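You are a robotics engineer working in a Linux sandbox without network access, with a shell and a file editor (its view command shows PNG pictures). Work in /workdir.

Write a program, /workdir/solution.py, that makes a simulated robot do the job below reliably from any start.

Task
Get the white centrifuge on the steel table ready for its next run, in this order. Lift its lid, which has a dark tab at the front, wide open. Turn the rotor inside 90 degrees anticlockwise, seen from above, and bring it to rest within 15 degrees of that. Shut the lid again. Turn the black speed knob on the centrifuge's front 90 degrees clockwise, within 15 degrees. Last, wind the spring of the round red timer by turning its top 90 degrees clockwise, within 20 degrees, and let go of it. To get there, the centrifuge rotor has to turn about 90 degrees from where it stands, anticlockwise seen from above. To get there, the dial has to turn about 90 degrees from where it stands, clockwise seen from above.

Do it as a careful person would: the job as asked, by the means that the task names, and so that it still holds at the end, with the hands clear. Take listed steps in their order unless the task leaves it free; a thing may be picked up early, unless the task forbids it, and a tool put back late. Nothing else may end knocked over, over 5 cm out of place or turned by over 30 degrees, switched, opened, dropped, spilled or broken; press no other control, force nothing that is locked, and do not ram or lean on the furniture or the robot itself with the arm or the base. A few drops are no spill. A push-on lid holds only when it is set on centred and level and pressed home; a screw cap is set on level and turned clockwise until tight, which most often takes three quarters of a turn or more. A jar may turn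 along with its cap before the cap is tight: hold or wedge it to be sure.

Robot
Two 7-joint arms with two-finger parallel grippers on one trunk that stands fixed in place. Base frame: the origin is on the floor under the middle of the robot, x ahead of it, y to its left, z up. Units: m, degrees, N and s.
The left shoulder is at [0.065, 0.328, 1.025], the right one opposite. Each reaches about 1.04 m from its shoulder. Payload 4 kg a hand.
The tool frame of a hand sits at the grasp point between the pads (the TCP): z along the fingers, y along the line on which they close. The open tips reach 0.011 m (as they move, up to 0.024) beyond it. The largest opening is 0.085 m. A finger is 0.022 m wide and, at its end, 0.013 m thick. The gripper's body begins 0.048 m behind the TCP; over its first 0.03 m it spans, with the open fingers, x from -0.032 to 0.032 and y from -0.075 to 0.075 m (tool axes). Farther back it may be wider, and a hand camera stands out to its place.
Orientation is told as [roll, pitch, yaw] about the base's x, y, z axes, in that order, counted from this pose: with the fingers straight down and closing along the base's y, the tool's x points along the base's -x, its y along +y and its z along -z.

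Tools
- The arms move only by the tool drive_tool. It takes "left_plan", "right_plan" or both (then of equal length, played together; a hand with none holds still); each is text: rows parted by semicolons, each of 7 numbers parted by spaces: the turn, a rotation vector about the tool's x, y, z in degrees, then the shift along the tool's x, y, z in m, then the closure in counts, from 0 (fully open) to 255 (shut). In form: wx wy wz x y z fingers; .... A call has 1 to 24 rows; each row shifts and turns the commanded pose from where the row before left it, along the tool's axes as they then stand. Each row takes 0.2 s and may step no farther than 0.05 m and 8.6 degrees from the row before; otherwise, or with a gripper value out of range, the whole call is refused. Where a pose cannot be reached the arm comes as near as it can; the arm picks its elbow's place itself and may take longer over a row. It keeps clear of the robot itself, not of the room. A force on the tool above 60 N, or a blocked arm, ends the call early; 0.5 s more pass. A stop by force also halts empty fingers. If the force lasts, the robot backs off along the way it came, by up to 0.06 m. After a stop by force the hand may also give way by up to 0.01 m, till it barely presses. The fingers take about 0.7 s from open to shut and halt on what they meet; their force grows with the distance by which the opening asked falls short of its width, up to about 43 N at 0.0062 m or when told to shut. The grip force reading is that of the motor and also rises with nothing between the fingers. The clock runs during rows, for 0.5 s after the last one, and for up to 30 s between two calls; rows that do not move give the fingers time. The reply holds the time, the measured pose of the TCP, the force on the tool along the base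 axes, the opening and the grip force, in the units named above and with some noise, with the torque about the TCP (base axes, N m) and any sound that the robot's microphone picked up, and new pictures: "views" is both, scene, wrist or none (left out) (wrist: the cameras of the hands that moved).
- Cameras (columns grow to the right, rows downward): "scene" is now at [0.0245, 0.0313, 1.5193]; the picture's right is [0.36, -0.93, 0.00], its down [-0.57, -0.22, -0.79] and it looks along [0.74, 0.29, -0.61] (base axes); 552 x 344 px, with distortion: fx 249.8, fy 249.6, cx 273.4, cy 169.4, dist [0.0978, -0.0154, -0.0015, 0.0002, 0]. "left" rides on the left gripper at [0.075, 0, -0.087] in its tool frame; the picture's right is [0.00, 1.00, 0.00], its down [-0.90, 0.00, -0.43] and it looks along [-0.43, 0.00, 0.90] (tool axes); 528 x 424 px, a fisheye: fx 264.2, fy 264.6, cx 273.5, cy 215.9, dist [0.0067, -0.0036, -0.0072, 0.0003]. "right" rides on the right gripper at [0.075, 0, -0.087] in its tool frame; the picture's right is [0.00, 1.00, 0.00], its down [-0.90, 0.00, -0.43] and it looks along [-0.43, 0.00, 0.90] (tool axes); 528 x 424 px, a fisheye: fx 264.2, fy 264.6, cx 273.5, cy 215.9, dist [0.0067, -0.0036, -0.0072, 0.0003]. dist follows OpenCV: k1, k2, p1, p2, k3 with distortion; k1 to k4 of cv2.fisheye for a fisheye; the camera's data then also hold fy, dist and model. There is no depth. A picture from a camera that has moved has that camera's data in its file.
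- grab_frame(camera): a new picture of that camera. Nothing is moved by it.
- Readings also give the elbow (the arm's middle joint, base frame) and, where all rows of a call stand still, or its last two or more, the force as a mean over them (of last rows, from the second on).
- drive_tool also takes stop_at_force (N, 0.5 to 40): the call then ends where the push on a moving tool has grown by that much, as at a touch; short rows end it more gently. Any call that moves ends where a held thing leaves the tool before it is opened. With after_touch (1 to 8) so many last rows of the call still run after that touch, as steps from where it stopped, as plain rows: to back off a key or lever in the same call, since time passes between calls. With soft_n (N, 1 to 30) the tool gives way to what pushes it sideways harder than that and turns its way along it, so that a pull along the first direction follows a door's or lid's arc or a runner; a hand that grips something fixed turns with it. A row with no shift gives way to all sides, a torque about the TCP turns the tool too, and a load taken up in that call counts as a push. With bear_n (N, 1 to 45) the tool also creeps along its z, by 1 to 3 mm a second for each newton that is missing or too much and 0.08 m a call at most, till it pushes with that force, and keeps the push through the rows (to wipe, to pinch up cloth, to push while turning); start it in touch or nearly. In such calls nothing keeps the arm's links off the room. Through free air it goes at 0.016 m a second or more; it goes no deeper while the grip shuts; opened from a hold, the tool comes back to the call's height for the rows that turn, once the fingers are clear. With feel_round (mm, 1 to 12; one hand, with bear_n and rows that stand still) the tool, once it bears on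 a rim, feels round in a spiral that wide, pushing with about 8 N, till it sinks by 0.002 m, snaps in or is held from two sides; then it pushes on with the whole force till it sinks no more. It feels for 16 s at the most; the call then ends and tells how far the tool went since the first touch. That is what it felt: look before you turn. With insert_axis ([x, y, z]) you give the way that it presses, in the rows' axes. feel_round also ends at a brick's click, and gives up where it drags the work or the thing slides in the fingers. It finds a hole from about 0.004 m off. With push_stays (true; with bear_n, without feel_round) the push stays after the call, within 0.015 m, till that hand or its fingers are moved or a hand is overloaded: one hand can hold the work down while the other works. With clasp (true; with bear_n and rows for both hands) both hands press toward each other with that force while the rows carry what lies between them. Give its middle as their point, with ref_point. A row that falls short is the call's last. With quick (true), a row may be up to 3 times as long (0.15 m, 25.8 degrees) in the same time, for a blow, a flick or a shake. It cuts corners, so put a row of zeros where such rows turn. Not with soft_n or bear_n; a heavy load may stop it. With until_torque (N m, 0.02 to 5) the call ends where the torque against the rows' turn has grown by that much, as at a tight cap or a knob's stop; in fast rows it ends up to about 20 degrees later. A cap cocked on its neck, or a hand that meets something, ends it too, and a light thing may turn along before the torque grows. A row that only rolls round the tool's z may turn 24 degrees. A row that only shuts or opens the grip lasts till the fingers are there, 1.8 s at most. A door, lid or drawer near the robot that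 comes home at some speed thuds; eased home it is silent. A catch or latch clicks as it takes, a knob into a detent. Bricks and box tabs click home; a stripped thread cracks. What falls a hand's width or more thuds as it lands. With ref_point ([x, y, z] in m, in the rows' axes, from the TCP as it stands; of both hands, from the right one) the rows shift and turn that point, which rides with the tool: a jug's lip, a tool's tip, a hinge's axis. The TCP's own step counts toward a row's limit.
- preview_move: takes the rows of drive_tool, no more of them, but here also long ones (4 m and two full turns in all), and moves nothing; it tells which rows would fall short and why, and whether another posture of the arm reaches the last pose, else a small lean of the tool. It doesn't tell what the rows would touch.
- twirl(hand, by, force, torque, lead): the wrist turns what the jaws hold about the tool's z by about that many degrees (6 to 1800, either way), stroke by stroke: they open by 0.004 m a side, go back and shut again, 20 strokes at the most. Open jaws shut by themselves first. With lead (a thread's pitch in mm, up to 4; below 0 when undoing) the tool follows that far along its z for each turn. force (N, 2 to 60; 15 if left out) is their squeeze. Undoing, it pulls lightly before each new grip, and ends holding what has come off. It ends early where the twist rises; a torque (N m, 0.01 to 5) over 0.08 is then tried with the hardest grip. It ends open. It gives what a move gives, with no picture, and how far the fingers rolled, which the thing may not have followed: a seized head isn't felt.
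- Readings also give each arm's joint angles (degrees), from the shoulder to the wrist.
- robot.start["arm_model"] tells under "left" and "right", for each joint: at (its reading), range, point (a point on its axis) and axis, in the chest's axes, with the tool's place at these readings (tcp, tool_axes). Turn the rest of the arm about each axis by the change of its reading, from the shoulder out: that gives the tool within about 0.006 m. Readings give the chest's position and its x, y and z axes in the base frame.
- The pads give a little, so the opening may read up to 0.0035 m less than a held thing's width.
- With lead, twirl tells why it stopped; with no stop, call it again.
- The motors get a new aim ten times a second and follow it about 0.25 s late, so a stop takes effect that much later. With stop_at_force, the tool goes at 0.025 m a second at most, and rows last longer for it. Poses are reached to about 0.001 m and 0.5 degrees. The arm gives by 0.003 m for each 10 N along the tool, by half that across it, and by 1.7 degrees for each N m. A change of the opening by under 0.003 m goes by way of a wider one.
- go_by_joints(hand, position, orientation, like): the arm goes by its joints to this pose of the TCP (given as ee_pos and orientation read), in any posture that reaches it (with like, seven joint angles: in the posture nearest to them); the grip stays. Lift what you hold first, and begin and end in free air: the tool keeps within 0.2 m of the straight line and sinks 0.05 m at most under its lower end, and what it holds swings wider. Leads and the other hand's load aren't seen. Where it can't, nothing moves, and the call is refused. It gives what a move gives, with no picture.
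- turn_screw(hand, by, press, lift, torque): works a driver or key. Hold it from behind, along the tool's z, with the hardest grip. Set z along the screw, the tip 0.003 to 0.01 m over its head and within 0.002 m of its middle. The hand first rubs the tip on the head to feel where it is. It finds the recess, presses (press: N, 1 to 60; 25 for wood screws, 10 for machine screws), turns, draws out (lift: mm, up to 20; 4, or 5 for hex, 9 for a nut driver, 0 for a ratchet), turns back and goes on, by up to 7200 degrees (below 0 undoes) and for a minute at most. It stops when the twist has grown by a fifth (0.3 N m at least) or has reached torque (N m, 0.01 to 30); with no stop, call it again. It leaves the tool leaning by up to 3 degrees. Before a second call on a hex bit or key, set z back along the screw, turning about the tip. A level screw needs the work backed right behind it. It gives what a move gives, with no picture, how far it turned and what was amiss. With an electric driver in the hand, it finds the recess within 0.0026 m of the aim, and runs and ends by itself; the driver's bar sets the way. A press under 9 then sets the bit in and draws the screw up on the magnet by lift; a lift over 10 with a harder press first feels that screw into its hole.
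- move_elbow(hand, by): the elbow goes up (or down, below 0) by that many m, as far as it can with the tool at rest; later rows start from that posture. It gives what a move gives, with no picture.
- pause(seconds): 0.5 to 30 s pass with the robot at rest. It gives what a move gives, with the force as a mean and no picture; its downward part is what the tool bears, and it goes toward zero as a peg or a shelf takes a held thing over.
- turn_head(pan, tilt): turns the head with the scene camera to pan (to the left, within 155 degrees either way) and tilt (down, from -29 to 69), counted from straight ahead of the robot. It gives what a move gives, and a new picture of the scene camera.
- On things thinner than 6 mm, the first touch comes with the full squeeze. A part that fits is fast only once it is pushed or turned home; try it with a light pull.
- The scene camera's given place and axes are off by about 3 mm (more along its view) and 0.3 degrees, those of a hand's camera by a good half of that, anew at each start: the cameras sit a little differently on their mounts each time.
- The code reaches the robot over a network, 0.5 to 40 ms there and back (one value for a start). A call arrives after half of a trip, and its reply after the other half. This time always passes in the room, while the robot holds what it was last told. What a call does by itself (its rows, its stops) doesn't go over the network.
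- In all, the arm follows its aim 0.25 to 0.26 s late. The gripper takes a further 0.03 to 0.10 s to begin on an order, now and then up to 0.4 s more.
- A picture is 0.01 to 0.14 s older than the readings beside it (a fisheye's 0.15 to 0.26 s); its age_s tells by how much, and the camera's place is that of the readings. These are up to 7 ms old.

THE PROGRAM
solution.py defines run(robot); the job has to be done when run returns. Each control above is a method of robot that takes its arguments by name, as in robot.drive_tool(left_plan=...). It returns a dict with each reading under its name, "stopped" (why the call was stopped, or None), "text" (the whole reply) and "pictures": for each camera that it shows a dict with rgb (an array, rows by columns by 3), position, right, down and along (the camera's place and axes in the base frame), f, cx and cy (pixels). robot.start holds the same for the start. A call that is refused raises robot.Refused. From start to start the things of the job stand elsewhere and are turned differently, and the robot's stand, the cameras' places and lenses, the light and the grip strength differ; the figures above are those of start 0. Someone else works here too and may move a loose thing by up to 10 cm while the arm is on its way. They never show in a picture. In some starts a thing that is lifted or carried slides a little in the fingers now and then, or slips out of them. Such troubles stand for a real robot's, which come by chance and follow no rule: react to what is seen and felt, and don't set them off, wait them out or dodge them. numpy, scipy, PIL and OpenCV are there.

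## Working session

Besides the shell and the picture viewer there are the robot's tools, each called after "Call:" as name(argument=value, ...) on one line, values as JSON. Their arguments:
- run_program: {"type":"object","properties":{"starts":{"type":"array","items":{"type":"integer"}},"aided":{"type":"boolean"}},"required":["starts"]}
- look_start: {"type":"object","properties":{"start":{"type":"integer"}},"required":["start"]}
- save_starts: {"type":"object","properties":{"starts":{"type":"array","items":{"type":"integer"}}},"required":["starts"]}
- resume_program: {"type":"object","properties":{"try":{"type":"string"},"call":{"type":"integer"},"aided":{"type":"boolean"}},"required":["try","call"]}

Start 0 reads:
time_s: 0.0
left_ee_pos: [0.374, 0.3357, 1.1292]
left_orientation: [0.0, 0.0, 0.0]
left_contact_force: [0.4, -0.6, 0.1]
left_wrist_torque: [0.03, -0.04, 0.0]
left_grip_width: 0.0852
left_gripper_force: 0.0
left_joint angles: [109.1, -33.3, 66.6, 92.8, 30.8, 100.2, 139.5]
left_elbow: [0.1428, 0.5407, 1.3812]
right_ee_pos: [0.3734, -0.3354, 1.1293]
right_orientation: [0.0, 0.0, 0.0]
right_contact_force: [-0.2, -0.1, 0.4]
right_wrist_torque: [-0.02, -0.01, 0.0]
right_grip_width: 0.0853
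right_gripper_force: 0.2
right_joint angles: [116.8, -42.0, 60.0, 92.7, 37.4, 107.4, 128.2]
right_elbow: [0.1937, -0.5718, 1.342]
chest position: [-0.0001, -0.0001, 1.0247]
chest axes: [[1.0, 0.0, 0.0], [0.0, 1.0, 0.0], [0.0, 0.0, 1.0]]
head pan, tilt: [21.2, 37.8]
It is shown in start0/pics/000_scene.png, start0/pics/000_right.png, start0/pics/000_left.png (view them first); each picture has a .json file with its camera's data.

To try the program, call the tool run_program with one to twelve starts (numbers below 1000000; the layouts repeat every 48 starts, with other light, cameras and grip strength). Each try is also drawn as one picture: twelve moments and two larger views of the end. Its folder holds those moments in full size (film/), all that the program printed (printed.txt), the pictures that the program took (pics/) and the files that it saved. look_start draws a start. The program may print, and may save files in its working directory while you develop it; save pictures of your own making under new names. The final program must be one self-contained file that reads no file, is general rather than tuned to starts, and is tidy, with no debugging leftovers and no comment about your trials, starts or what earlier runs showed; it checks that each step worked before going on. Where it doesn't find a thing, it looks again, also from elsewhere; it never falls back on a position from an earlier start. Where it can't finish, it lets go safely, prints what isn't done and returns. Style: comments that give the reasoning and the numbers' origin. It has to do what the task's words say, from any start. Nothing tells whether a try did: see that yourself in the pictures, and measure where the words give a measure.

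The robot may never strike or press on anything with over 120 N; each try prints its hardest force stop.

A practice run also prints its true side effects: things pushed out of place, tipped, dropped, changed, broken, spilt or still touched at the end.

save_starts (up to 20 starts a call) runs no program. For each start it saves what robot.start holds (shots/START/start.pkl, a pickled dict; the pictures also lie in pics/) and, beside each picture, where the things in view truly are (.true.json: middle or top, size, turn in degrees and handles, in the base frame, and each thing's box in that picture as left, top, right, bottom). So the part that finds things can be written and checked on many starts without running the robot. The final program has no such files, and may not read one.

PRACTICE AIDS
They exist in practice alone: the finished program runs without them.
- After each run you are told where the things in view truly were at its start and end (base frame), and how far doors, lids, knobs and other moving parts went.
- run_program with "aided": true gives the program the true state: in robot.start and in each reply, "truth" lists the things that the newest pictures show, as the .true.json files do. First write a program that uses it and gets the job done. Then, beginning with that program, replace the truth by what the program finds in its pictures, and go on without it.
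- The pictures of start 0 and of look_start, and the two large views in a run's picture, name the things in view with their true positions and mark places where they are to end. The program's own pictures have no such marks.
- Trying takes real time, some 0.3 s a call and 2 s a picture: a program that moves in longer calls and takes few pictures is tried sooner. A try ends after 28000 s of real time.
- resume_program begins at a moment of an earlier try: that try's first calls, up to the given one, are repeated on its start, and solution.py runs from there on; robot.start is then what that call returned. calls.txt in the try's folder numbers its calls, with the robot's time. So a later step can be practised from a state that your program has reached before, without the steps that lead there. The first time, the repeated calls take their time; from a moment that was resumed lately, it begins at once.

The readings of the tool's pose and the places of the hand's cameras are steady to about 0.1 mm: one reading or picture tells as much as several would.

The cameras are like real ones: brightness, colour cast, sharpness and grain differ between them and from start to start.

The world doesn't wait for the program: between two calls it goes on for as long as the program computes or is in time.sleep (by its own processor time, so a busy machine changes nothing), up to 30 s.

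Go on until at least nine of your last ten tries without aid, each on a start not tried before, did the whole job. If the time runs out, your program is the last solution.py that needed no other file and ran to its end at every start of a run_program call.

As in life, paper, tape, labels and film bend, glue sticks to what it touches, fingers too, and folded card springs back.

```bash
cd /workdir; ls -laR . | head -50; cat start0/pics/*.json; nproc; free -g; python3 -c "import cv2, scipy, numpy; print(cv2.__version__, scipy.__version__, numpy.__version__)"; pip list 2>/dev/null
```

```text
.:
total 16
drwxr-xr-x  4 agent agent 4096 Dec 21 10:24 .
drwxr-xr-x 22 root  root  4096 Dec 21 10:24 ..
drwxr-xr-x  2 agent agent 4096 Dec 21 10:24 pics
drwxr-xr-x  3 agent agent 4096 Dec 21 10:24 start0

./pics:
total 8
drwxr-xr-x 2 agent agent 4096 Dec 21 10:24 .
drwxr-xr-x 4 agent agent 4096 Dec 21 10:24 ..

./start0:
total 12
drwxr-xr-x 3 agent agent 4096 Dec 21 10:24 .
drwxr-xr-x 4 agent agent 4096 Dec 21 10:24 ..
drwxr-xr-x 2 agent agent 4096 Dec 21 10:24 pics

./start0/pics:
total 776
drwxr-xr-x 2 agent agent   4096 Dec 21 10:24 .
drwxr-xr-x 3 agent agent   4096 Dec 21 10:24 ..
-rw-r--r-- 1 agent agent    269 Jan  1  1970 000_left.json
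-rw-r--r-- 1 agent agent 267553 Jan  1  1970 000_left.png
-rw-r--r-- 1 agent agent    275 Jan  1  1970 000_right.json
-rw-r--r-- 1 agent agent 261621 Jan  1  1970 000_right.png
-rw-r--r-- 1 agent agent    277 Jan  1  1970 000_scene.json
-rw-r--r-- 1 agent agent 237740 Jan  1  1970 000_scene.png
{"position": [0.2987, 0.335, 1.2161], "right": [-0.0019, 1.0, -0.0019], "down": [0.9033, 0.0025, 0.429], "along": [0.429, -0.001, -0.9033], "f": 264.2, "cx": 273.5, "cy": 215.9, "fy": 264.6, "dist": [0.0067, -0.0036, -0.0072, 0.0003], "model": "fisheye", "age_s": 0.22}{"position": [0.2984, -0.3345, 1.2166], "right": [-0.0014, 1.0, -0.0015], "down": [0.9035, 0.0018, 0.4286], "along": [0.4286, -0.0007, -0.9035], "f": 264.2, "cx": 273.5, "cy": 215.9, "fy": 264.6, "dist": [0.0067, -0.0036, -0.0072, 0.0003], "model": "fisheye", "age_s": 0.241}{"position": [0.0245, 0.0313, 1.5193], "right": [0.3622, -0.9321, 0.0], "down": [-0.5715, -0.2221, -0.7899], "along": [0.7363, 0.2861, -0.6132], "f": 249.8, "cx": 273.4, "cy": 169.4, "fy": 249.6, "dist": [0.0978, -0.0154, -0.0015, 0.0002, 0], "model": "radial", "age_s": 0.035}2
               total        used        free      shared  buff/cache   available
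Mem:               3           0           3           0           0           3
Swap:              0           0           0
4.12.0 1.16.1 2.3.5
```

View /workdir/start0/pics/000_scene.png

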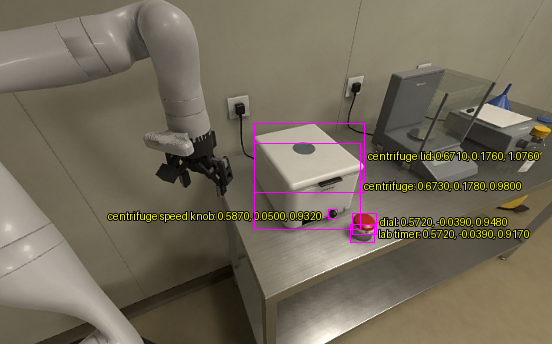

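View /workdir/start0/pics/000_right.png

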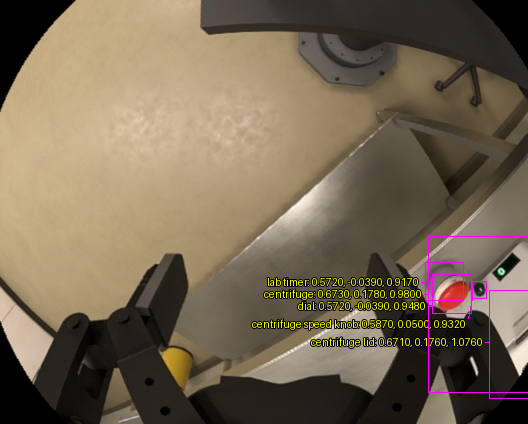

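View /workdir/start0/pics/000_left.png

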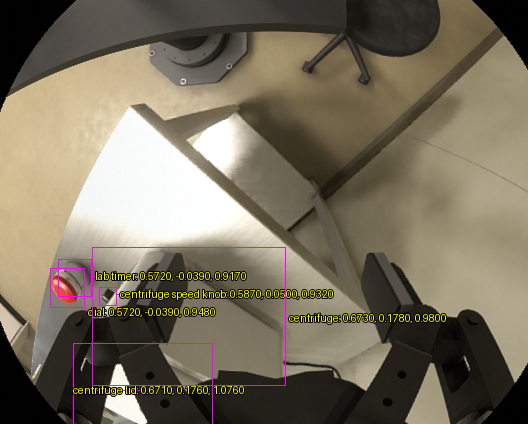

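Call:
save_starts(starts=[0,1,2,3,4,5,6,7,8,9,10,11,12,13,14,15,16,17,18,19])

```text
shots/0: start.pkl, pics/000_scene.true.json, pics/000_right.true.json, pics/000_left.true.json
shots/1: start.pkl, pics/000_scene.true.json, pics/000_right.true.json, pics/000_left.true.json
shots/2: start.pkl, pics/000_scene.true.json, pics/000_right.true.json, pics/000_left.true.json
shots/3: start.pkl, pics/000_scene.true.json, pics/000_right.true.json, pics/000_left.true.json
shots/4: start.pkl, pics/000_scene.true.json, pics/000_right.true.json, pics/000_left.true.json
shots/5: start.pkl, pics/000_scene.true.json, pics/000_right.true.json, pics/000_left.true.json
shots/6: start.pkl, pics/000_scene.true.json, pics/000_right.true.json, pics/000_left.true.json
shots/7: start.pkl, pics/000_scene.true.json, pics/000_right.true.json, pics/000_left.true.json
shots/8: start.pkl, pics/000_scene.true.json, pics/000_right.true.json, pics/000_left.true.json
shots/9: start.pkl, pics/000_scene.true.json, pics/000_right.true.json, pics/000_left.true.json
shots/10: start.pkl, pics/000_scene.true.json, pics/000_right.true.json, pics/000_left.true.json
shots/11: start.pkl, pics/000_scene.true.json, pics/000_right.true.json, pics/000_left.true.json
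shots/12: start.pkl, pics/000_scene.true.json, pics/000_right.true.json, pics/000_left.true.json
shots/13: start.pkl, pics/000_scene.true.json, pics/000_right.true.json, pics/000_left.true.json
shots/14: start.pkl, pics/000_scene.true.json, pics/000_right.true.json, pics/000_left.true.json
shots/15: start.pkl, pics/000_scene.true.json, pics/000_right.true.json, pics/000_left.true.json
shots/16: start.pkl, pics/000_scene.true.json, pics/000_right.true.json, pics/000_left.true.json
shots/17: start.pkl, pics/000_scene.true.json, pics/000_right.true.json, pics/000_left.true.json
shots/18: start.pkl, pics/000_scene.true.json, pics/000_right.true.json, pics/000_left.true.json
shots/19: start.pkl, pics/000_scene.true.json, pics/000_right.true.json, pics/000_left.true.json
```

```bash
cd /workdir; ls shots/0 shots/0/pics; cat shots/0/pics/000_scene.true.json; echo; python3 -c "
import pickle
s=pickle.load(open('shots/0/start.pkl','rb'))
for k,v in s.items():
    if k=='pictures':
        for c,p in v.items(): print(c,{a:(b if a!='rgb' else b.shape) for a,b in p.items()})
    else: print(k,repr(v))
"
```

```text
shots/0:
pics
start.pkl

shots/0/pics:
000_left.json
000_left.png
000_left.true.json
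000_right.json
000_right.png
000_right.true.json
000_scene.json
000_scene.png
000_scene.true.json
{"time_s": 0.0, "things": [{"name": "centrifuge lid", "centre": [0.671, 0.176, 1.076], "handles": [[0.565, 0.07, 1.071]], "moves": "turns", "axis": [-0.71, 0.71, 0.0], "pivot": [0.77, 0.275, 1.064], "now": -0.0, "shut_open": [0.0, 100.0], "box": [254, 123, 364, 192]}, {"name": "centrifuge speed knob", "centre": [0.587, 0.05, 0.932], "handles": [[0.586, 0.049, 0.932]], "moves": "turns", "axis": [0.71, 0.71, 0.0], "pivot": [0.593, 0.056, 0.932], "now": 0.0, "shut_open": [0.0, 270.0], "box": [328, 209, 337, 218]}, {"name": "dial", "centre": [0.572, -0.039, 0.948], "moves": "turns", "axis": [0.0, 0.0, -1.0], "pivot": [0.572, -0.039, 0.939], "now": 0.0, "shut_open": [0.0, 355.0], "box": [352, 213, 376, 234]}, {"name": "centrifuge", "centre": [0.673, 0.178, 0.98], "size": [0.24, 0.286, 0.16], "yaw": -45.0, "tilt": 0, "foot_top_z": [0.9, 1.06], "box": [254, 143, 360, 229]}, {"name": "lab timer", "centre": [0.572, -0.039, 0.917], "size": [0.062, 0.062, 0.034], "yaw": 169.0, "tilt": 0, "foot_top_z": [0.9, 0.934], "box": [350, 224, 374, 242]}]}
stopped None
text 'time_s: 0.0\nleft_ee_pos: [0.374, 0.3357, 1.1292]\nleft_orientation: [0.0, 0.0, 0.0]\nleft_contact_force: [0.4, -0.6, 0.1]\nleft_wrist_torque: [0.03, -0.04, 0.0]\nleft_grip_width: 0.0852\nleft_gripper_force: 0.0\nleft_joint angles: [109.1, -33.3, 66.6, 92.8, 30.8, 100.2, 139.5]\nleft_elbow: [0.1428, 0.5407, 1.3812]\nright_ee_pos: [0.3734, -0.3354, 1.1293]\nright_orientation: [0.0, 0.0, 0.0]\nright_contact_force: [-0.2, -0.1, 0.4]\nright_wrist_torque: [-0.02, -0.01, 0.0]\nright_grip_width: 0.0853\nright_gripper_force: 0.2\nright_joint angles: [116.8, -42.0, 60.0, 92.7, 37.4, 107.4, 128.2]\nright_elbow: [0.1937, -0.5718, 1.342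]\nchest position: [-0.0001, -0.0001, 1.0247]\nchest axes: [[1.0, 0.0, 0.0], [0.0, 1.0, 0.0], [0.0, 0.0, 1.0]]\nhead pan, tilt: [21.2, 37.8]'
time_s 0.0
left_ee_pos [0.374, 0.3357, 1.1292]
left_orientation [0.0, 0.0, 0.0]
left_contact_force [0.4, -0.6, 0.1]
left_wrist_torque [0.03, -0.04, 0.0]
left_grip_width 0.0852
left_gripper_force 0.0
left_joint angles [109.1, -33.3, 66.6, 92.8, 30.8, 100.2, 139.5]
left_elbow [0.1428, 0.5407, 1.3812]
right_ee_pos [0.3734, -0.3354, 1.1293]
right_orientation [0.0, 0.0, 0.0]
right_contact_force [-0.2, -0.1, 0.4]
right_wrist_torque [-0.02, -0.01, 0.0]
right_grip_width 0.0853
right_gripper_force 0.2
right_joint angles [116.8, -42.0, 60.0, 92.7, 37.4, 107.4, 128.2]
right_elbow [0.1937, -0.5718, 1.342]
chest position [-0.0001, -0.0001, 1.0247]
chest axes [[1.0, 0.0, 0.0], [0.0, 1.0, 0.0], [0.0, 0.0, 1.0]]
head pan, tilt [21.2, 37.8]
scene {'position': array([0.0245, 0.0313, 1.5193]), 'right': array([ 0.3622, -0.9321,  0.    ]), 'down': array([-0.5715, -0.2221, -0.7899]), 'along': array([ 0.7363,  0.2861, -0.6132]), 'f': 249.8, 'cx': 273.4, 'cy': 169.4, 'fy': 249.6, 'dist': array([ 0.0978, -0.0154, -0.0015,  0.0002,  0.    ]), 'model': 'radial', 'age_s': 0.035, 'rgb': (344, 552, 3)}
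right {'position': array([ 0.2984, -0.3345,  1.2166]), 'right': array([-0.0014,  1.    , -0.0015]), 'down': array([0.9035, 0.0018, 0.4286]), 'along': array([ 4.286e-01, -7.000e-04, -9.035e-01]), 'f': 264.2, 'cx': 273.5, 'cy': 215.9, 'fy': 264.6, 'dist': array([ 0.0067, -0.0036, -0.0072,  0.0003]), 'model': 'fisheye', 'age_s': 0.241, 'rgb': (424, 528, 3)}
left {'position': array([0.2987, 0.335 , 1.2161]), 'right': array([-0.0019,  1.    , -0.0019]), 'down': array([0.9033, 0.0025, 0.429 ]), 'along': array([ 0.429 , -0.001 , -0.9033]), 'f': 264.2, 'cx': 273.5, 'cy': 215.9, 'fy': 264.6, 'dist': array([ 0.0067, -0.0036, -0.0072,  0.0003]), 'model': 'fisheye', 'age_s': 0.22, 'rgb': (424, 528, 3)}
arm_model {'left': {'at': [109.06, -33.25, 66.55, 92.81, 30.76, 100.15, 139.49], 'range': [[-175.0, 175.0], [-126.0, 126.0], [-175.0, 175.0], [2.0, 145.0], [-175.0, 175.0], [-117.0, 117.0], [-175.0, 175.0]], 'point': [[0.06, 0.33, -0.1284], [0.0651, 0.3282, 0.0], [0.1088, 0.4352, 0.1759], [0.1425, 0.5404, 0.3551], [0.2945, 0.4035, 0.3951], [0.3737, 0.3357, 0.4139], [0.3737, 0.3355, 0.2464]], 'axis': [[0.0, 0.0, -1.0], [0.9452, -0.3266, 0.0], [0.1791, 0.5183, 0.8362], [0.6266, 0.5952, -0.5031], [0.7488, -0.6388, 0.1769], [0.649, 0.7608, 0.0003], [0.0007, -0.0002, -1.0]], 'slides': [False, False, False, False, False, False, False], 'tcp': [0.3738, 0.3355, 0.1044], 'tool_axes': [[-1.0, -0.0008, -0.0007], [-0.0008, 1.0, -0.0002], [0.0007, -0.0002, -1.0]]}, 'right': {'at': [116.85, -42.0, 60.0, 92.74, 37.39, 107.37, 128.18], 'range': [[-175.0, 175.0], [-126.0, 126.0], [-175.0, 175.0], [2.0, 145.0], [-175.0, 175.0], [-117.0, 117.0], [-175.0, 175.0]], 'point': [[0.06, -0.33, -0.1284], [0.0648, -0.3276, 0.0], [0.1341, -0.4503, 0.1563], [0.193, -0.5737, 0.3164], [0.3112, -0.4151, 0.3823], [0.3735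, -0.3355, 0.414], [0.3734, -0.3354, 0.2465]], 'axis': [[0.0, 0.0, 1.0], [-0.8922, -0.4516, 0.0], [-0.3022, 0.597, -0.7431], [-0.7368, 0.3484, 0.5795], [-0.5898, -0.7503, -0.2987], [-0.7862, 0.618, -0.0001], [-0.0001, 0.0, 1.0]], 'slides': [False, False, False, False, False, False, False], 'tcp': [0.3734, -0.3354, 0.1045], 'tool_axes': [[-1.0, -0.0002, -0.0001], [-0.0002, 1.0, 0.0], [0.0001, 0.0, -1.0]]}}
```

Call:
save_starts(starts=[20,21,22,23,24,25,26,27,28,29,30,31,32,33,34,35])

```text
shots/20: start.pkl, pics/000_scene.true.json, pics/000_right.true.json, pics/000_left.true.json
shots/21: start.pkl, pics/000_scene.true.json, pics/000_right.true.json, pics/000_left.true.json
shots/22: start.pkl, pics/000_scene.true.json, pics/000_right.true.json, pics/000_left.true.json
shots/23: start.pkl, pics/000_scene.true.json, pics/000_right.true.json, pics/000_left.true.json
shots/24: start.pkl, pics/000_scene.true.json, pics/000_right.true.json, pics/000_left.true.json
shots/25: start.pkl, pics/000_scene.true.json, pics/000_right.true.json, pics/000_left.true.json
shots/26: start.pkl, pics/000_scene.true.json, pics/000_right.true.json, pics/000_left.true.json
shots/27: start.pkl, pics/000_scene.true.json, pics/000_right.true.json, pics/000_left.true.json
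shots/28: start.pkl, pics/000_scene.true.json, pics/000_right.true.json, pics/000_left.true.json
shots/29: start.pkl, pics/000_scene.true.json, pics/000_right.true.json, pics/000_left.true.json
shots/30: start.pkl, pics/000_scene.true.json, pics/000_right.true.json, pics/000_left.true.json
shots/31: start.pkl, pics/000_scene.true.json, pics/000_right.true.json, pics/000_left.true.json
shots/32: start.pkl, pics/000_scene.true.json, pics/000_right.true.json, pics/000_left.true.json
shots/33: start.pkl, pics/000_scene.true.json, pics/000_right.true.json, pics/000_left.true.json
shots/34: start.pkl, pics/000_scene.true.json, pics/000_right.true.json, pics/000_left.true.json
shots/35: start.pkl, pics/000_scene.true.json, pics/000_right.true.json, pics/000_left.true.json
```

```bash
cd /workdir; cat > /tmp/ls.py <<'E'
import pickle,json,numpy as np
for i in range(36):
    s=pickle.load(open(f'shots/{i}/start.pkl','rb'))
    T={}
    for c in ['scene','left','right']:
        for t in json.load(open(f'shots/{i}/pics/000_{c}.true.json'))['things']: T.setdefault(t['name'],t)
    c=T['centrifuge'];k=T.get('centrifuge speed knob');l=T['centrifuge lid'];d=T['dial'];t=T['lab timer']
    a=np.radians(c['yaw']);R=np.array([[np.cos(a),-np.sin(a),0],[np.sin(a),np.cos(a),0],[0,0,1]])
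    o=np.array(c['centre']);o[2]=c['foot_top_z'][0]
    f=lambda p:np.round(R.T@(np.array(p)-o),3).tolist()
    print(i,c['centre'],c['size'],c['yaw'],c['foot_top_z'],'tab',f(l['handles'][0]),'piv',f(l['pivot']),l['shut_open'],'knob',k and (f(k['handles'][0]),k['now']),'timer',f(d['centre']),t['size'],d['now'],s['head pan, tilt'],s['chest position'][2],set(T)-{'centrifuge','centrifuge speed knob','centrifuge lid','dial','lab timer'})
E
python3 /tmp/ls.py
python3 -c "
from PIL import Image
for k in range(3):
    im=Image.new('RGB',(552*3,344*4))
    for j in range(12):
        a=Image.open(f'shots/{k*12+j}/pics/000_scene.png'); im.paste(a,(552*(j%3),344*(j//3)))
    im.save(f'/tmp/m{k}.png')
"
```

```text
0 [0.673, 0.178, 0.98] [0.24, 0.286, 0.16] -45.0 [0.9, 1.06] tab [-0.0, -0.153, 0.171] piv [-0.0, 0.137, 0.164] [0.0, 100.0] knob ([0.03, -0.153, 0.032], 0.0) timer [0.082, -0.225, 0.048] [0.062, 0.062, 0.034] 0.0 [21.2, 37.8] 1.0247 set()Traceback (most recent call last):
  File "/tmp/ls.py", line 7, in <module>
    c=T['centrifuge'];k=T.get('centrifuge speed knob');l=T['centrifuge lid'];d=T['dial'];t=T['lab timer']
                                                                                           ~^^^^^^^^^^^^^
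KeyError: 'lab timer'
```

View /tmp/m0.png

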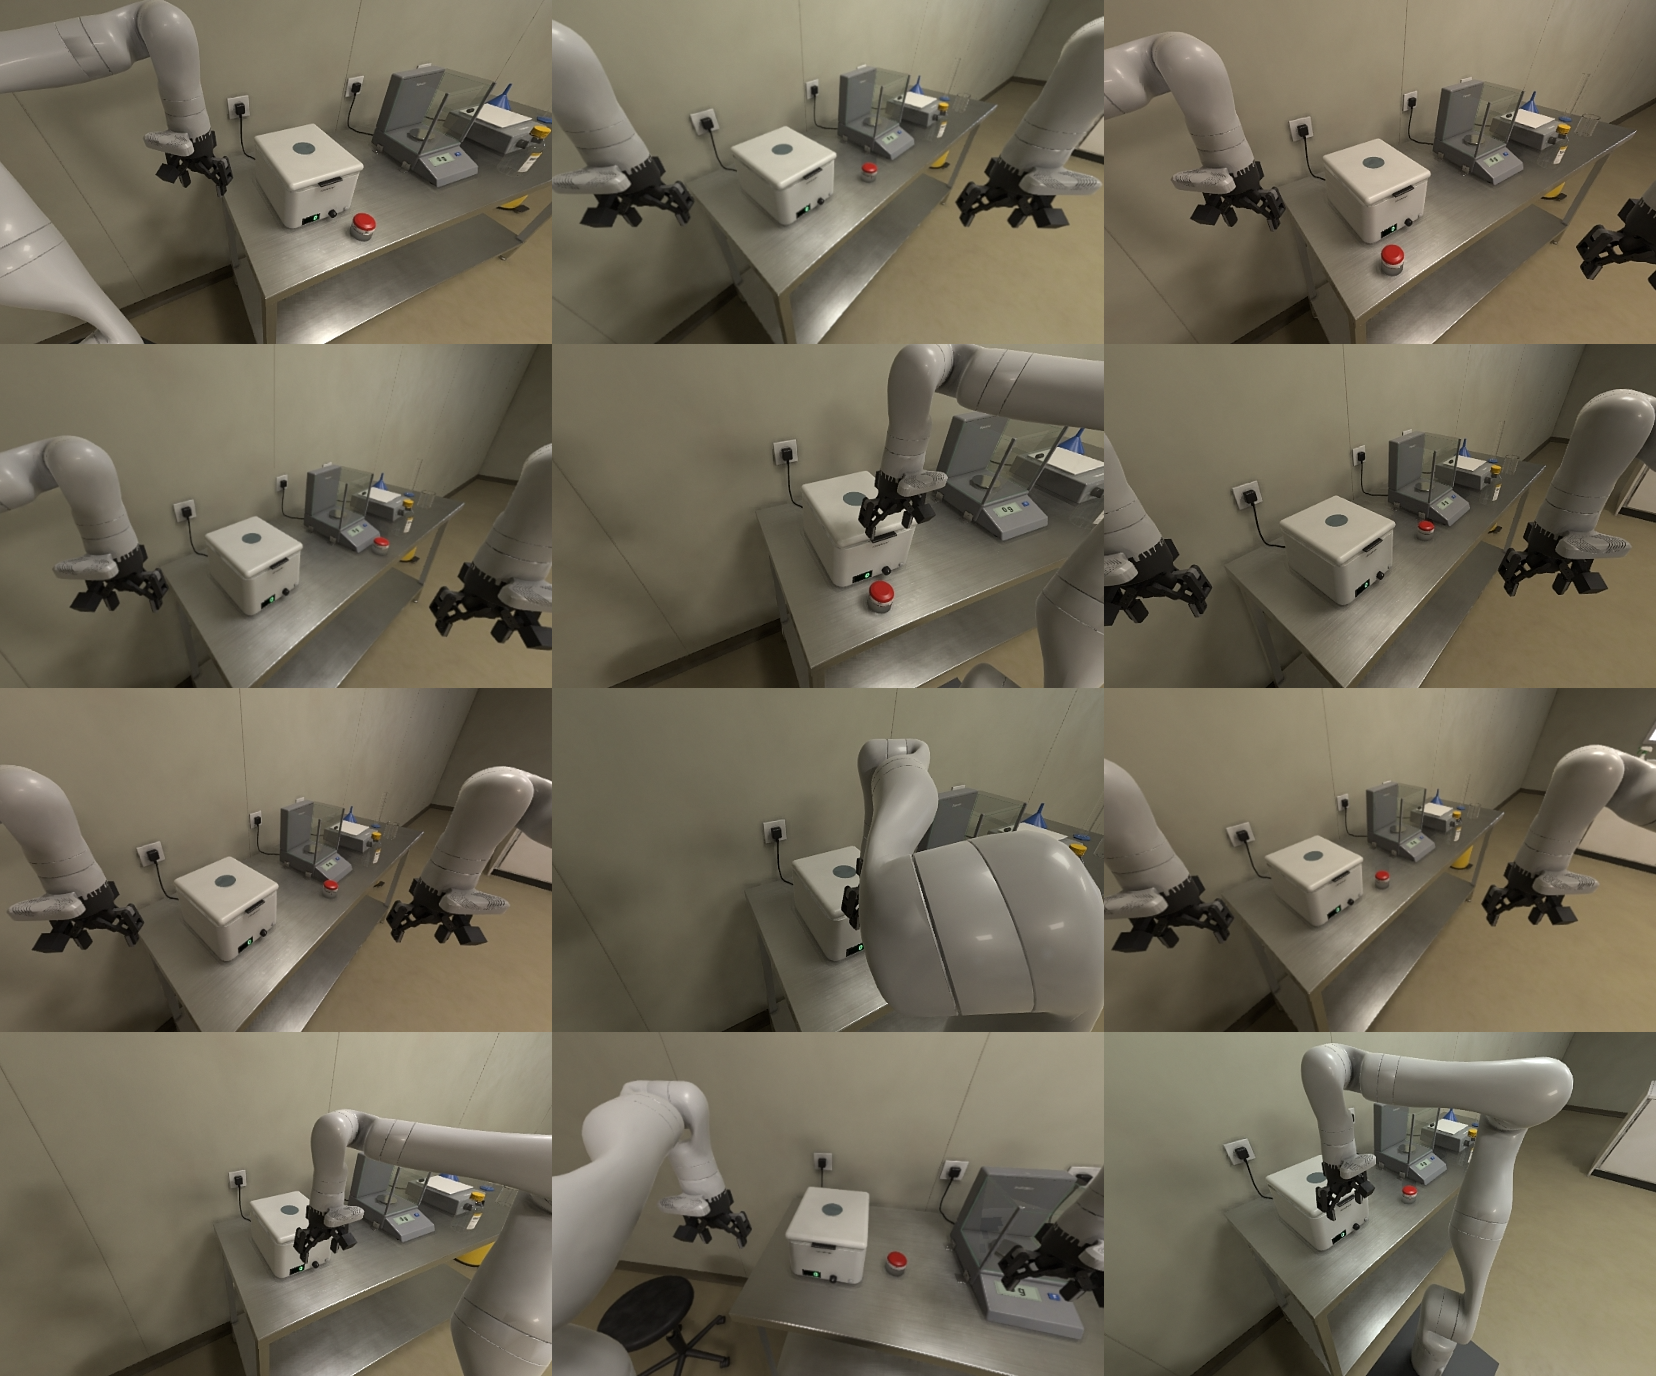

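```bash
cd /workdir; cat > /tmp/ls.py <<'E'
import pickle,json,numpy as np
for i in range(36):
    s=pickle.load(open(f'shots/{i}/start.pkl','rb'))
    T={}
    for c in ['scene','left','right']:
        for t in json.load(open(f'shots/{i}/pics/000_{c}.true.json'))['things']: T.setdefault(t['name'],t)
    c=T.get('centrifuge');k=T.get('centrifuge speed knob');l=T.get('centrifuge lid');d=T.get('dial');t=T.get('lab timer')
    if c is None: print(i,T.keys()); continue
    a=np.radians(c['yaw']);R=np.array([[np.cos(a),-np.sin(a),0],[np.sin(a),np.cos(a),0],[0,0,1]])
    o=np.array(c['centre']);o[2]=c['foot_top_z'][0]
    f=lambda p:np.round(R.T@(np.array(p)-o),3).tolist()
    print(i,c['centre'],c['size'],c['yaw'],'tab',l and (f(l['handles'][0]),f(l['pivot']),l['shut_open'][1]),'knob',k and (f(k['handles'][0]),k['now']),'timer',d and (d['centre'][:2],f(d['centre']),d['now']),t and t['size'],s['head pan, tilt'],s['chest position'][2],s['left_ee_pos'],set(T)-{'centrifuge','centrifuge speed knob','centrifuge lid','dial','lab timer'})
E
python3 /tmp/ls.py
```

```text
0 [0.673, 0.178, 0.98] [0.24, 0.286, 0.16] -45.0 tab ([-0.0, -0.153, 0.171], [-0.0, 0.137, 0.164], 100.0) knob ([0.03, -0.153, 0.032], 0.0) timer ([0.572, -0.039], [0.082, -0.225, 0.048], 0.0) [0.062, 0.062, 0.034] [21.2, 37.8] 1.0247 [0.374, 0.3357, 1.1292] set()
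1 [0.709, 0.143, 0.98] [0.24, 0.286, 0.16] -45.0 tab ([-0.001, -0.153, 0.171], [-0.001, 0.136, 0.164], 100.0) knob ([0.03, -0.153, 0.032], 0.0) timer ([0.789, -0.175], [0.281, -0.168, 0.048], 0.0) None [-0.1, 37.3] 1.0249 [0.3738, 0.3354, 1.1291] set()
2 [0.709, 0.143, 0.98] [0.24, 0.286, 0.16] -45.0 tab ([-0.001, -0.153, 0.171], [-0.001, 0.136, 0.164], 100.0) knob ([0.03, -0.153, 0.032], 0.0) timer ([0.479, 0.049], [-0.096, -0.229, 0.048], 0.0) [0.062, 0.062, 0.034] [9.7, 33.7] 1.025 [0.3737, 0.3354, 1.1293] set()
3 [0.709, 0.143, 0.98] [0.24, 0.286, 0.16] -45.0 tab ([-0.001, -0.153, 0.171], [-0.001, 0.136, 0.164], 100.0) knob ([0.03, -0.153, 0.032], 0.0) timer ([0.939, -0.396], [0.544, -0.218, 0.048], 0.0) None [5.1, 27.0] 1.0248 [0.3738, 0.3355, 1.129] set()
4 [0.552, -0.35, 0.98] [0.24, 0.286, 0.16] -90.0 tab ([-0.0, -0.153, 0.171], [0.0, 0.137, 0.164], 100.0) knob ([0.03, -0.153, 0.032], 0.0) timer ([0.338, -0.32], [-0.03, -0.214, 0.048], 0.0) [0.062, 0.062, 0.034] [-23.2, 38.2] 1.025 [0.3737, 0.3356, 1.1295] {'centrifuge power button'}
5 dict_keys(['centrifuge lid', 'centrifuge speed knob', 'dial'])
6 [0.638, 0.143, 0.98] [0.24, 0.286, 0.16] -45.0 tab ([-0.0, -0.153, 0.171], [-0.0, 0.137, 0.164], 100.0) knob ([0.03, -0.153, 0.032], 0.0) timer ([0.788, -0.273], [0.4, -0.188, 0.048], 0.0) None [-1.4, 30.3] 1.0248 [0.3739, 0.3356, 1.1292] {'centrifuge power button', 'centrifuge cord', 'centrifuge plug'}
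7 [0.602, -0.4, 0.98] [0.24, 0.286, 0.16] -90.0 tab ([-0.0, -0.153, 0.171], [0.0, 0.137, 0.164], 100.0) knob ([0.03, -0.153, 0.032], 0.0) timer ([0.579, -0.656], [0.256, -0.023, 0.048], 0.0) [0.062, 0.062, 0.034] [-26.8, 30.4] 1.0249 [0.3735, 0.3354, 1.1294] {'centrifuge power button'}
8 [0.744, 0.178, 0.98] [0.24, 0.286, 0.16] -45.0 tab ([-0.0, -0.153, 0.171], [-0.0, 0.137, 0.164], 100.0) knob ([0.03, -0.153, 0.032], 0.0) timer ([0.787, -0.08], [0.213, -0.152, 0.048], 0.0) None [-3.5, 32.3] 1.0247 [0.3738, 0.3356, 1.1292] set()
9 [0.652, -0.4, 0.98] [0.24, 0.286, 0.16] -90.0 tab ([-0.0, -0.153, 0.171], [0.0, 0.137, 0.164], 100.0) knob ([0.03, -0.153, 0.032], 0.0) timer None None [-24.6, 29.0] 1.0249 [0.3738, 0.3356, 1.1294] set()
10 [0.602, 0.1, 0.98] [0.24, 0.286, 0.16] -90.0 tab ([-0.0, -0.153, 0.171], [0.0, 0.137, 0.164], 100.0) knob ([0.03, -0.153, 0.032], 0.0) timer ([0.553, -0.127], [0.227, -0.049, 0.048], 0.0) [0.062, 0.062, 0.034] [10.9, 35.1] 1.0247 [0.3734, 0.3353, 1.1293] {'waste bottle', 'centrifuge power button', 'lab balance side door', 'balance pan', 'lab balance tare button', 'bottle cap'}
11 [0.602, -0.4, 0.98] [0.24, 0.286, 0.16] -90.0 tab ([-0.0, -0.153, 0.171], [0.0, 0.137, 0.164], 100.0) knob ([0.03, -0.153, 0.032], 0.0) timer ([0.428, -0.717], [0.317, -0.174, 0.048], 0.0) [0.062, 0.062, 0.034] [-47.2, 39.0] 1.0247 [0.3737, 0.3357, 1.1296] {'centrifuge power button'}
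12 [0.709, 0.143, 0.98] [0.24, 0.286, 0.16] -45.0 tab ([-0.001, -0.153, 0.171], [-0.001, 0.136, 0.164], 100.0) knob ([0.03, -0.153, 0.032], 0.0) timer ([0.655, -0.121], [0.148, -0.225, 0.048], 0.0) [0.062, 0.062, 0.034] [-4.9, 26.4] 1.025 [0.3738, 0.3353, 1.1294] set()
13 [0.744, 0.178, 0.98] [0.24, 0.286, 0.16] -45.0 tab ([-0.0, -0.153, 0.171], [-0.0, 0.137, 0.164], 100.0) knob ([0.03, -0.153, 0.032], 0.0) timer ([0.787, -0.148], [0.261, -0.2, 0.048], 0.0) None [0.2, 32.0] 1.0248 [0.3738, 0.3356, 1.1292] set()
14 [0.652, -0.4, 0.98] [0.24, 0.286, 0.16] -90.0 tab ([-0.0, -0.153, 0.171], [0.0, 0.137, 0.164], 100.0) knob ([0.03, -0.153, 0.032], 0.0) timer ([0.65, -0.656], [0.256, -0.002, 0.048], 0.0) None [-27.0, 34.3] 1.0249 [0.3738, 0.3357, 1.1296] set()
15 [0.709, 0.143, 0.98] [0.24, 0.286, 0.16] -45.0 tab ([-0.001, -0.153, 0.171], [-0.001, 0.136, 0.164], 100.0) knob ([0.03, -0.153, 0.032], 0.0) timer ([0.799, -0.222], [0.322, -0.194, 0.048], 0.0) None [-0.6, 27.7] 1.0247 [0.3737, 0.3355, 1.1293] set()
16 [0.602, -0.4, 0.98] [0.24, 0.286, 0.16] -90.0 tab ([-0.0, -0.153, 0.171], [0.0, 0.137, 0.164], 100.0) knob ([0.03, -0.153, 0.032], 0.0) timer ([0.603, -0.656], [0.256, 0.001, 0.048], 0.0) [0.062, 0.062, 0.034] [-26.1, 28.0] 1.025 [0.3738, 0.3354, 1.1297] {'centrifuge power button'}
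17 [0.652, 0.15, 0.98] [0.24, 0.286, 0.16] -90.0 tab ([-0.0, -0.153, 0.171], [0.0, 0.137, 0.164], 100.0) knob ([0.03, -0.153, 0.032], 0.0) timer ([0.666, -0.096], [0.246, 0.014, 0.048], 0.0) [0.062, 0.062, 0.034] [9.9, 39.3] 1.0248 [0.3735, 0.3357, 1.1293] {'waste bottle', 'centrifuge power button', 'lab balance side door', 'balance pan', 'lab balance tare button', 'bottle cap'}
18 [0.673, 0.107, 0.98] [0.24, 0.286, 0.16] -45.0 tab ([-0.0, -0.153, 0.171], [0.0, 0.137, 0.164], 100.0) knob ([0.03, -0.153, 0.032], 0.0) timer ([0.853, -0.255], [0.383, -0.129, 0.048], 0.0) None [8.5, 32.7] 1.0248 [0.3737, 0.3354, 1.1293] set()
19 [0.45, 0.602, 0.98] [0.24, 0.286, 0.16] 0.0 tab ([0.0, -0.153, 0.171], [0.0, 0.137, 0.164], 100.0) knob ([0.03, -0.153, 0.032], 0.0) timer ([0.684, 0.359], [0.234, -0.243, 0.048], 0.0) None [36.4, 33.5] 1.0248 [0.1636, 0.6554, 1.1296] {'centrifuge cord', 'centrifuge plug'}
20 [0.638, 0.214, 0.98] [0.24, 0.286, 0.16] -45.0 tab ([0.001, -0.153, 0.171], [0.001, 0.136, 0.164], 100.0) knob ([0.03, -0.153, 0.032], 0.0) timer ([0.69, -0.154], [0.297, -0.223, 0.048], 0.0) [0.062, 0.062, 0.034] [19.8, 36.6] 1.0249 [0.3738, 0.3353, 1.1292] {'centrifuge power button'}
21 [0.709, 0.143, 0.98] [0.24, 0.286, 0.16] -45.0 tab ([-0.001, -0.153, 0.171], [-0.001, 0.136, 0.164], 100.0) knob ([0.03, -0.153, 0.032], 0.0) timer ([0.883, -0.245], [0.397, -0.151, 0.048], 0.0) None [1.5, 26.3] 1.0248 [0.3738, 0.3356, 1.1292] set()
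22 [0.602, 0.0, 0.98] [0.24, 0.286, 0.16] -90.0 tab ([-0.0, -0.153, 0.171], [0.0, 0.137, 0.164], 100.0) knob ([0.03, -0.153, 0.032], 0.0) timer ([0.409, -0.178], [0.178, -0.193, 0.048], 0.0) [0.062, 0.062, 0.034] [-9.7, 44.2] 1.025 [0.3735, 0.3356, 1.1294] {'lab balance tare button', 'lab balance side door', 'centrifuge power button'}
23 [0.638, 0.143, 0.98] [0.24, 0.286, 0.16] -45.0 tab ([-0.0, -0.153, 0.171], [-0.0, 0.137, 0.164], 100.0) knob ([0.03, -0.153, 0.032], 0.0) timer ([0.821, -0.142], [0.331, -0.072, 0.048], 0.0) None [21.2, 34.9] 1.0248 [0.3737, 0.3354, 1.1291] {'centrifuge power button', 'centrifuge cord', 'centrifuge plug'}
24 [0.638, 0.143, 0.98] [0.24, 0.286, 0.16] -45.0 tab ([-0.0, -0.153, 0.171], [-0.0, 0.137, 0.164], 100.0) knob ([0.03, -0.153, 0.032], 0.0) timer ([0.593, -0.17], [0.19, -0.253, 0.048], 0.0) [0.062, 0.062, 0.034] [6.6, 30.9] 1.0247 [0.3738, 0.3356, 1.1291] {'centrifuge cord', 'centrifuge plug', 'centrifuge power button'}
25 dict_keys(['centrifuge lid', 'centrifuge speed knob', 'dial', 'lab timer'])
26 dict_keys(['centrifuge lid', 'centrifuge speed knob', 'dial', 'lab timer'])
27 [0.652, 0.15, 0.98] [0.24, 0.286, 0.16] -90.0 tab ([-0.0, -0.153, 0.171], [0.0, 0.137, 0.164], 100.0) knob ([0.03, -0.153, 0.032], 0.0) timer ([0.799, -0.108], [0.258, 0.147, 0.048], 0.0) None [1.8, 38.4] 1.0247 [0.3734, 0.3354, 1.1294] {'waste bottle', 'centrifuge power button', 'lab balance side door', 'balance pan', 'lab balance tare button', 'bottle cap'}
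28 [0.744, 0.178, 0.98] [0.24, 0.286, 0.16] -45.0 tab ([-0.0, -0.153, 0.171], [-0.0, 0.137, 0.164], 100.0) knob ([0.03, -0.153, 0.032], 0.0) timer ([0.769, -0.153], [0.252, -0.216, 0.048], 0.0) None [1.6, 29.3] 1.0247 [0.3737, 0.3354, 1.1292] set()
29 [0.702, 0.1, 0.98] [0.24, 0.286, 0.16] -90.0 tab ([-0.0, -0.153, 0.171], [0.0, 0.137, 0.164], 100.0) knob ([0.03, -0.153, 0.032], 0.0) timer ([0.855, -0.11], [0.21, 0.153, 0.048], 0.0) None [14.9, 34.8] 1.0249 [0.3735, 0.3353, 1.1292] {'waste bottle', 'centrifuge power button', 'lab balance side door', 'balance pan', 'lab balance tare button', 'bottle cap'}
30 [0.602, 0.3, 0.98] [0.24, 0.286, 0.16] -90.0 tab ([-0.0, -0.153, 0.171], [0.0, 0.137, 0.164], 100.0) knob ([0.03, -0.153, 0.032], 0.0) timer ([0.64, 0.112], [0.188, 0.038, 0.048], 0.0) [0.062, 0.062, 0.034] [13.6, 39.4] 1.0248 [0.3739, 0.3351, 1.1293] {'stirrer plate heat dial', 'waste bottle', 'stirrer plate stir dial', 'centrifuge power button', 'stirrer plate', 'lab balance side door', 'balance pan', 'lab balance tare button', 'bottle cap'}
31 [0.638, 0.143, 0.98] [0.24, 0.286, 0.16] -45.0 tab ([-0.0, -0.153, 0.171], [-0.0, 0.137, 0.164], 100.0) knob ([0.03, -0.153, 0.032], 0.0) timer ([0.663, -0.211], [0.268, -0.233, 0.048], 0.0) [0.062, 0.062, 0.034] [14.2, 34.7] 1.0248 [0.3738, 0.3354, 1.1292] {'centrifuge cord', 'centrifuge plug', 'centrifuge power button'}
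32 [0.567, 0.284, 0.98] [0.24, 0.286, 0.16] -45.0 tab ([0.0, -0.153, 0.171], [0.0, 0.137, 0.164], 100.0) knob ([0.03, -0.153, 0.032], 0.0) timer ([0.763, -0.24], [0.509, -0.232, 0.048], 0.0) None [14.8, 35.6] 1.0248 [0.3738, 0.3355, 1.1293] {'centrifuge power button', 'centrifuge cord', 'centrifuge plug'}
33 [0.652, -0.4, 0.98] [0.24, 0.286, 0.16] -90.0 tab ([-0.0, -0.153, 0.171], [0.0, 0.137, 0.164], 100.0) knob ([0.03, -0.153, 0.032], 0.0) timer ([0.65, -0.671], [0.271, -0.002, 0.048], 0.0) None [-40.0, 32.6] 1.0247 [0.3735, 0.3356, 1.1295] set()
34 [0.744, 0.178, 0.98] [0.24, 0.286, 0.16] -45.0 tab ([-0.0, -0.153, 0.171], [-0.0, 0.137, 0.164], 100.0) knob ([0.03, -0.153, 0.032], 0.0) timer ([0.87, -0.175], [0.339, -0.161, 0.048], 0.0) None [4.3, 30.6] 1.0248 [0.3738, 0.3355, 1.1292] set()
35 [0.709, 0.143, 0.98] [0.24, 0.286, 0.16] -45.0 tab ([-0.001, -0.153, 0.171], [-0.001, 0.136, 0.164], 100.0) knob ([0.03, -0.153, 0.032], 0.0) timer ([0.783, -0.242], [0.325, -0.22, 0.048], 0.0) None [12.7, 29.6] 1.0248 [0.3737, 0.3354, 1.1293] set()
```

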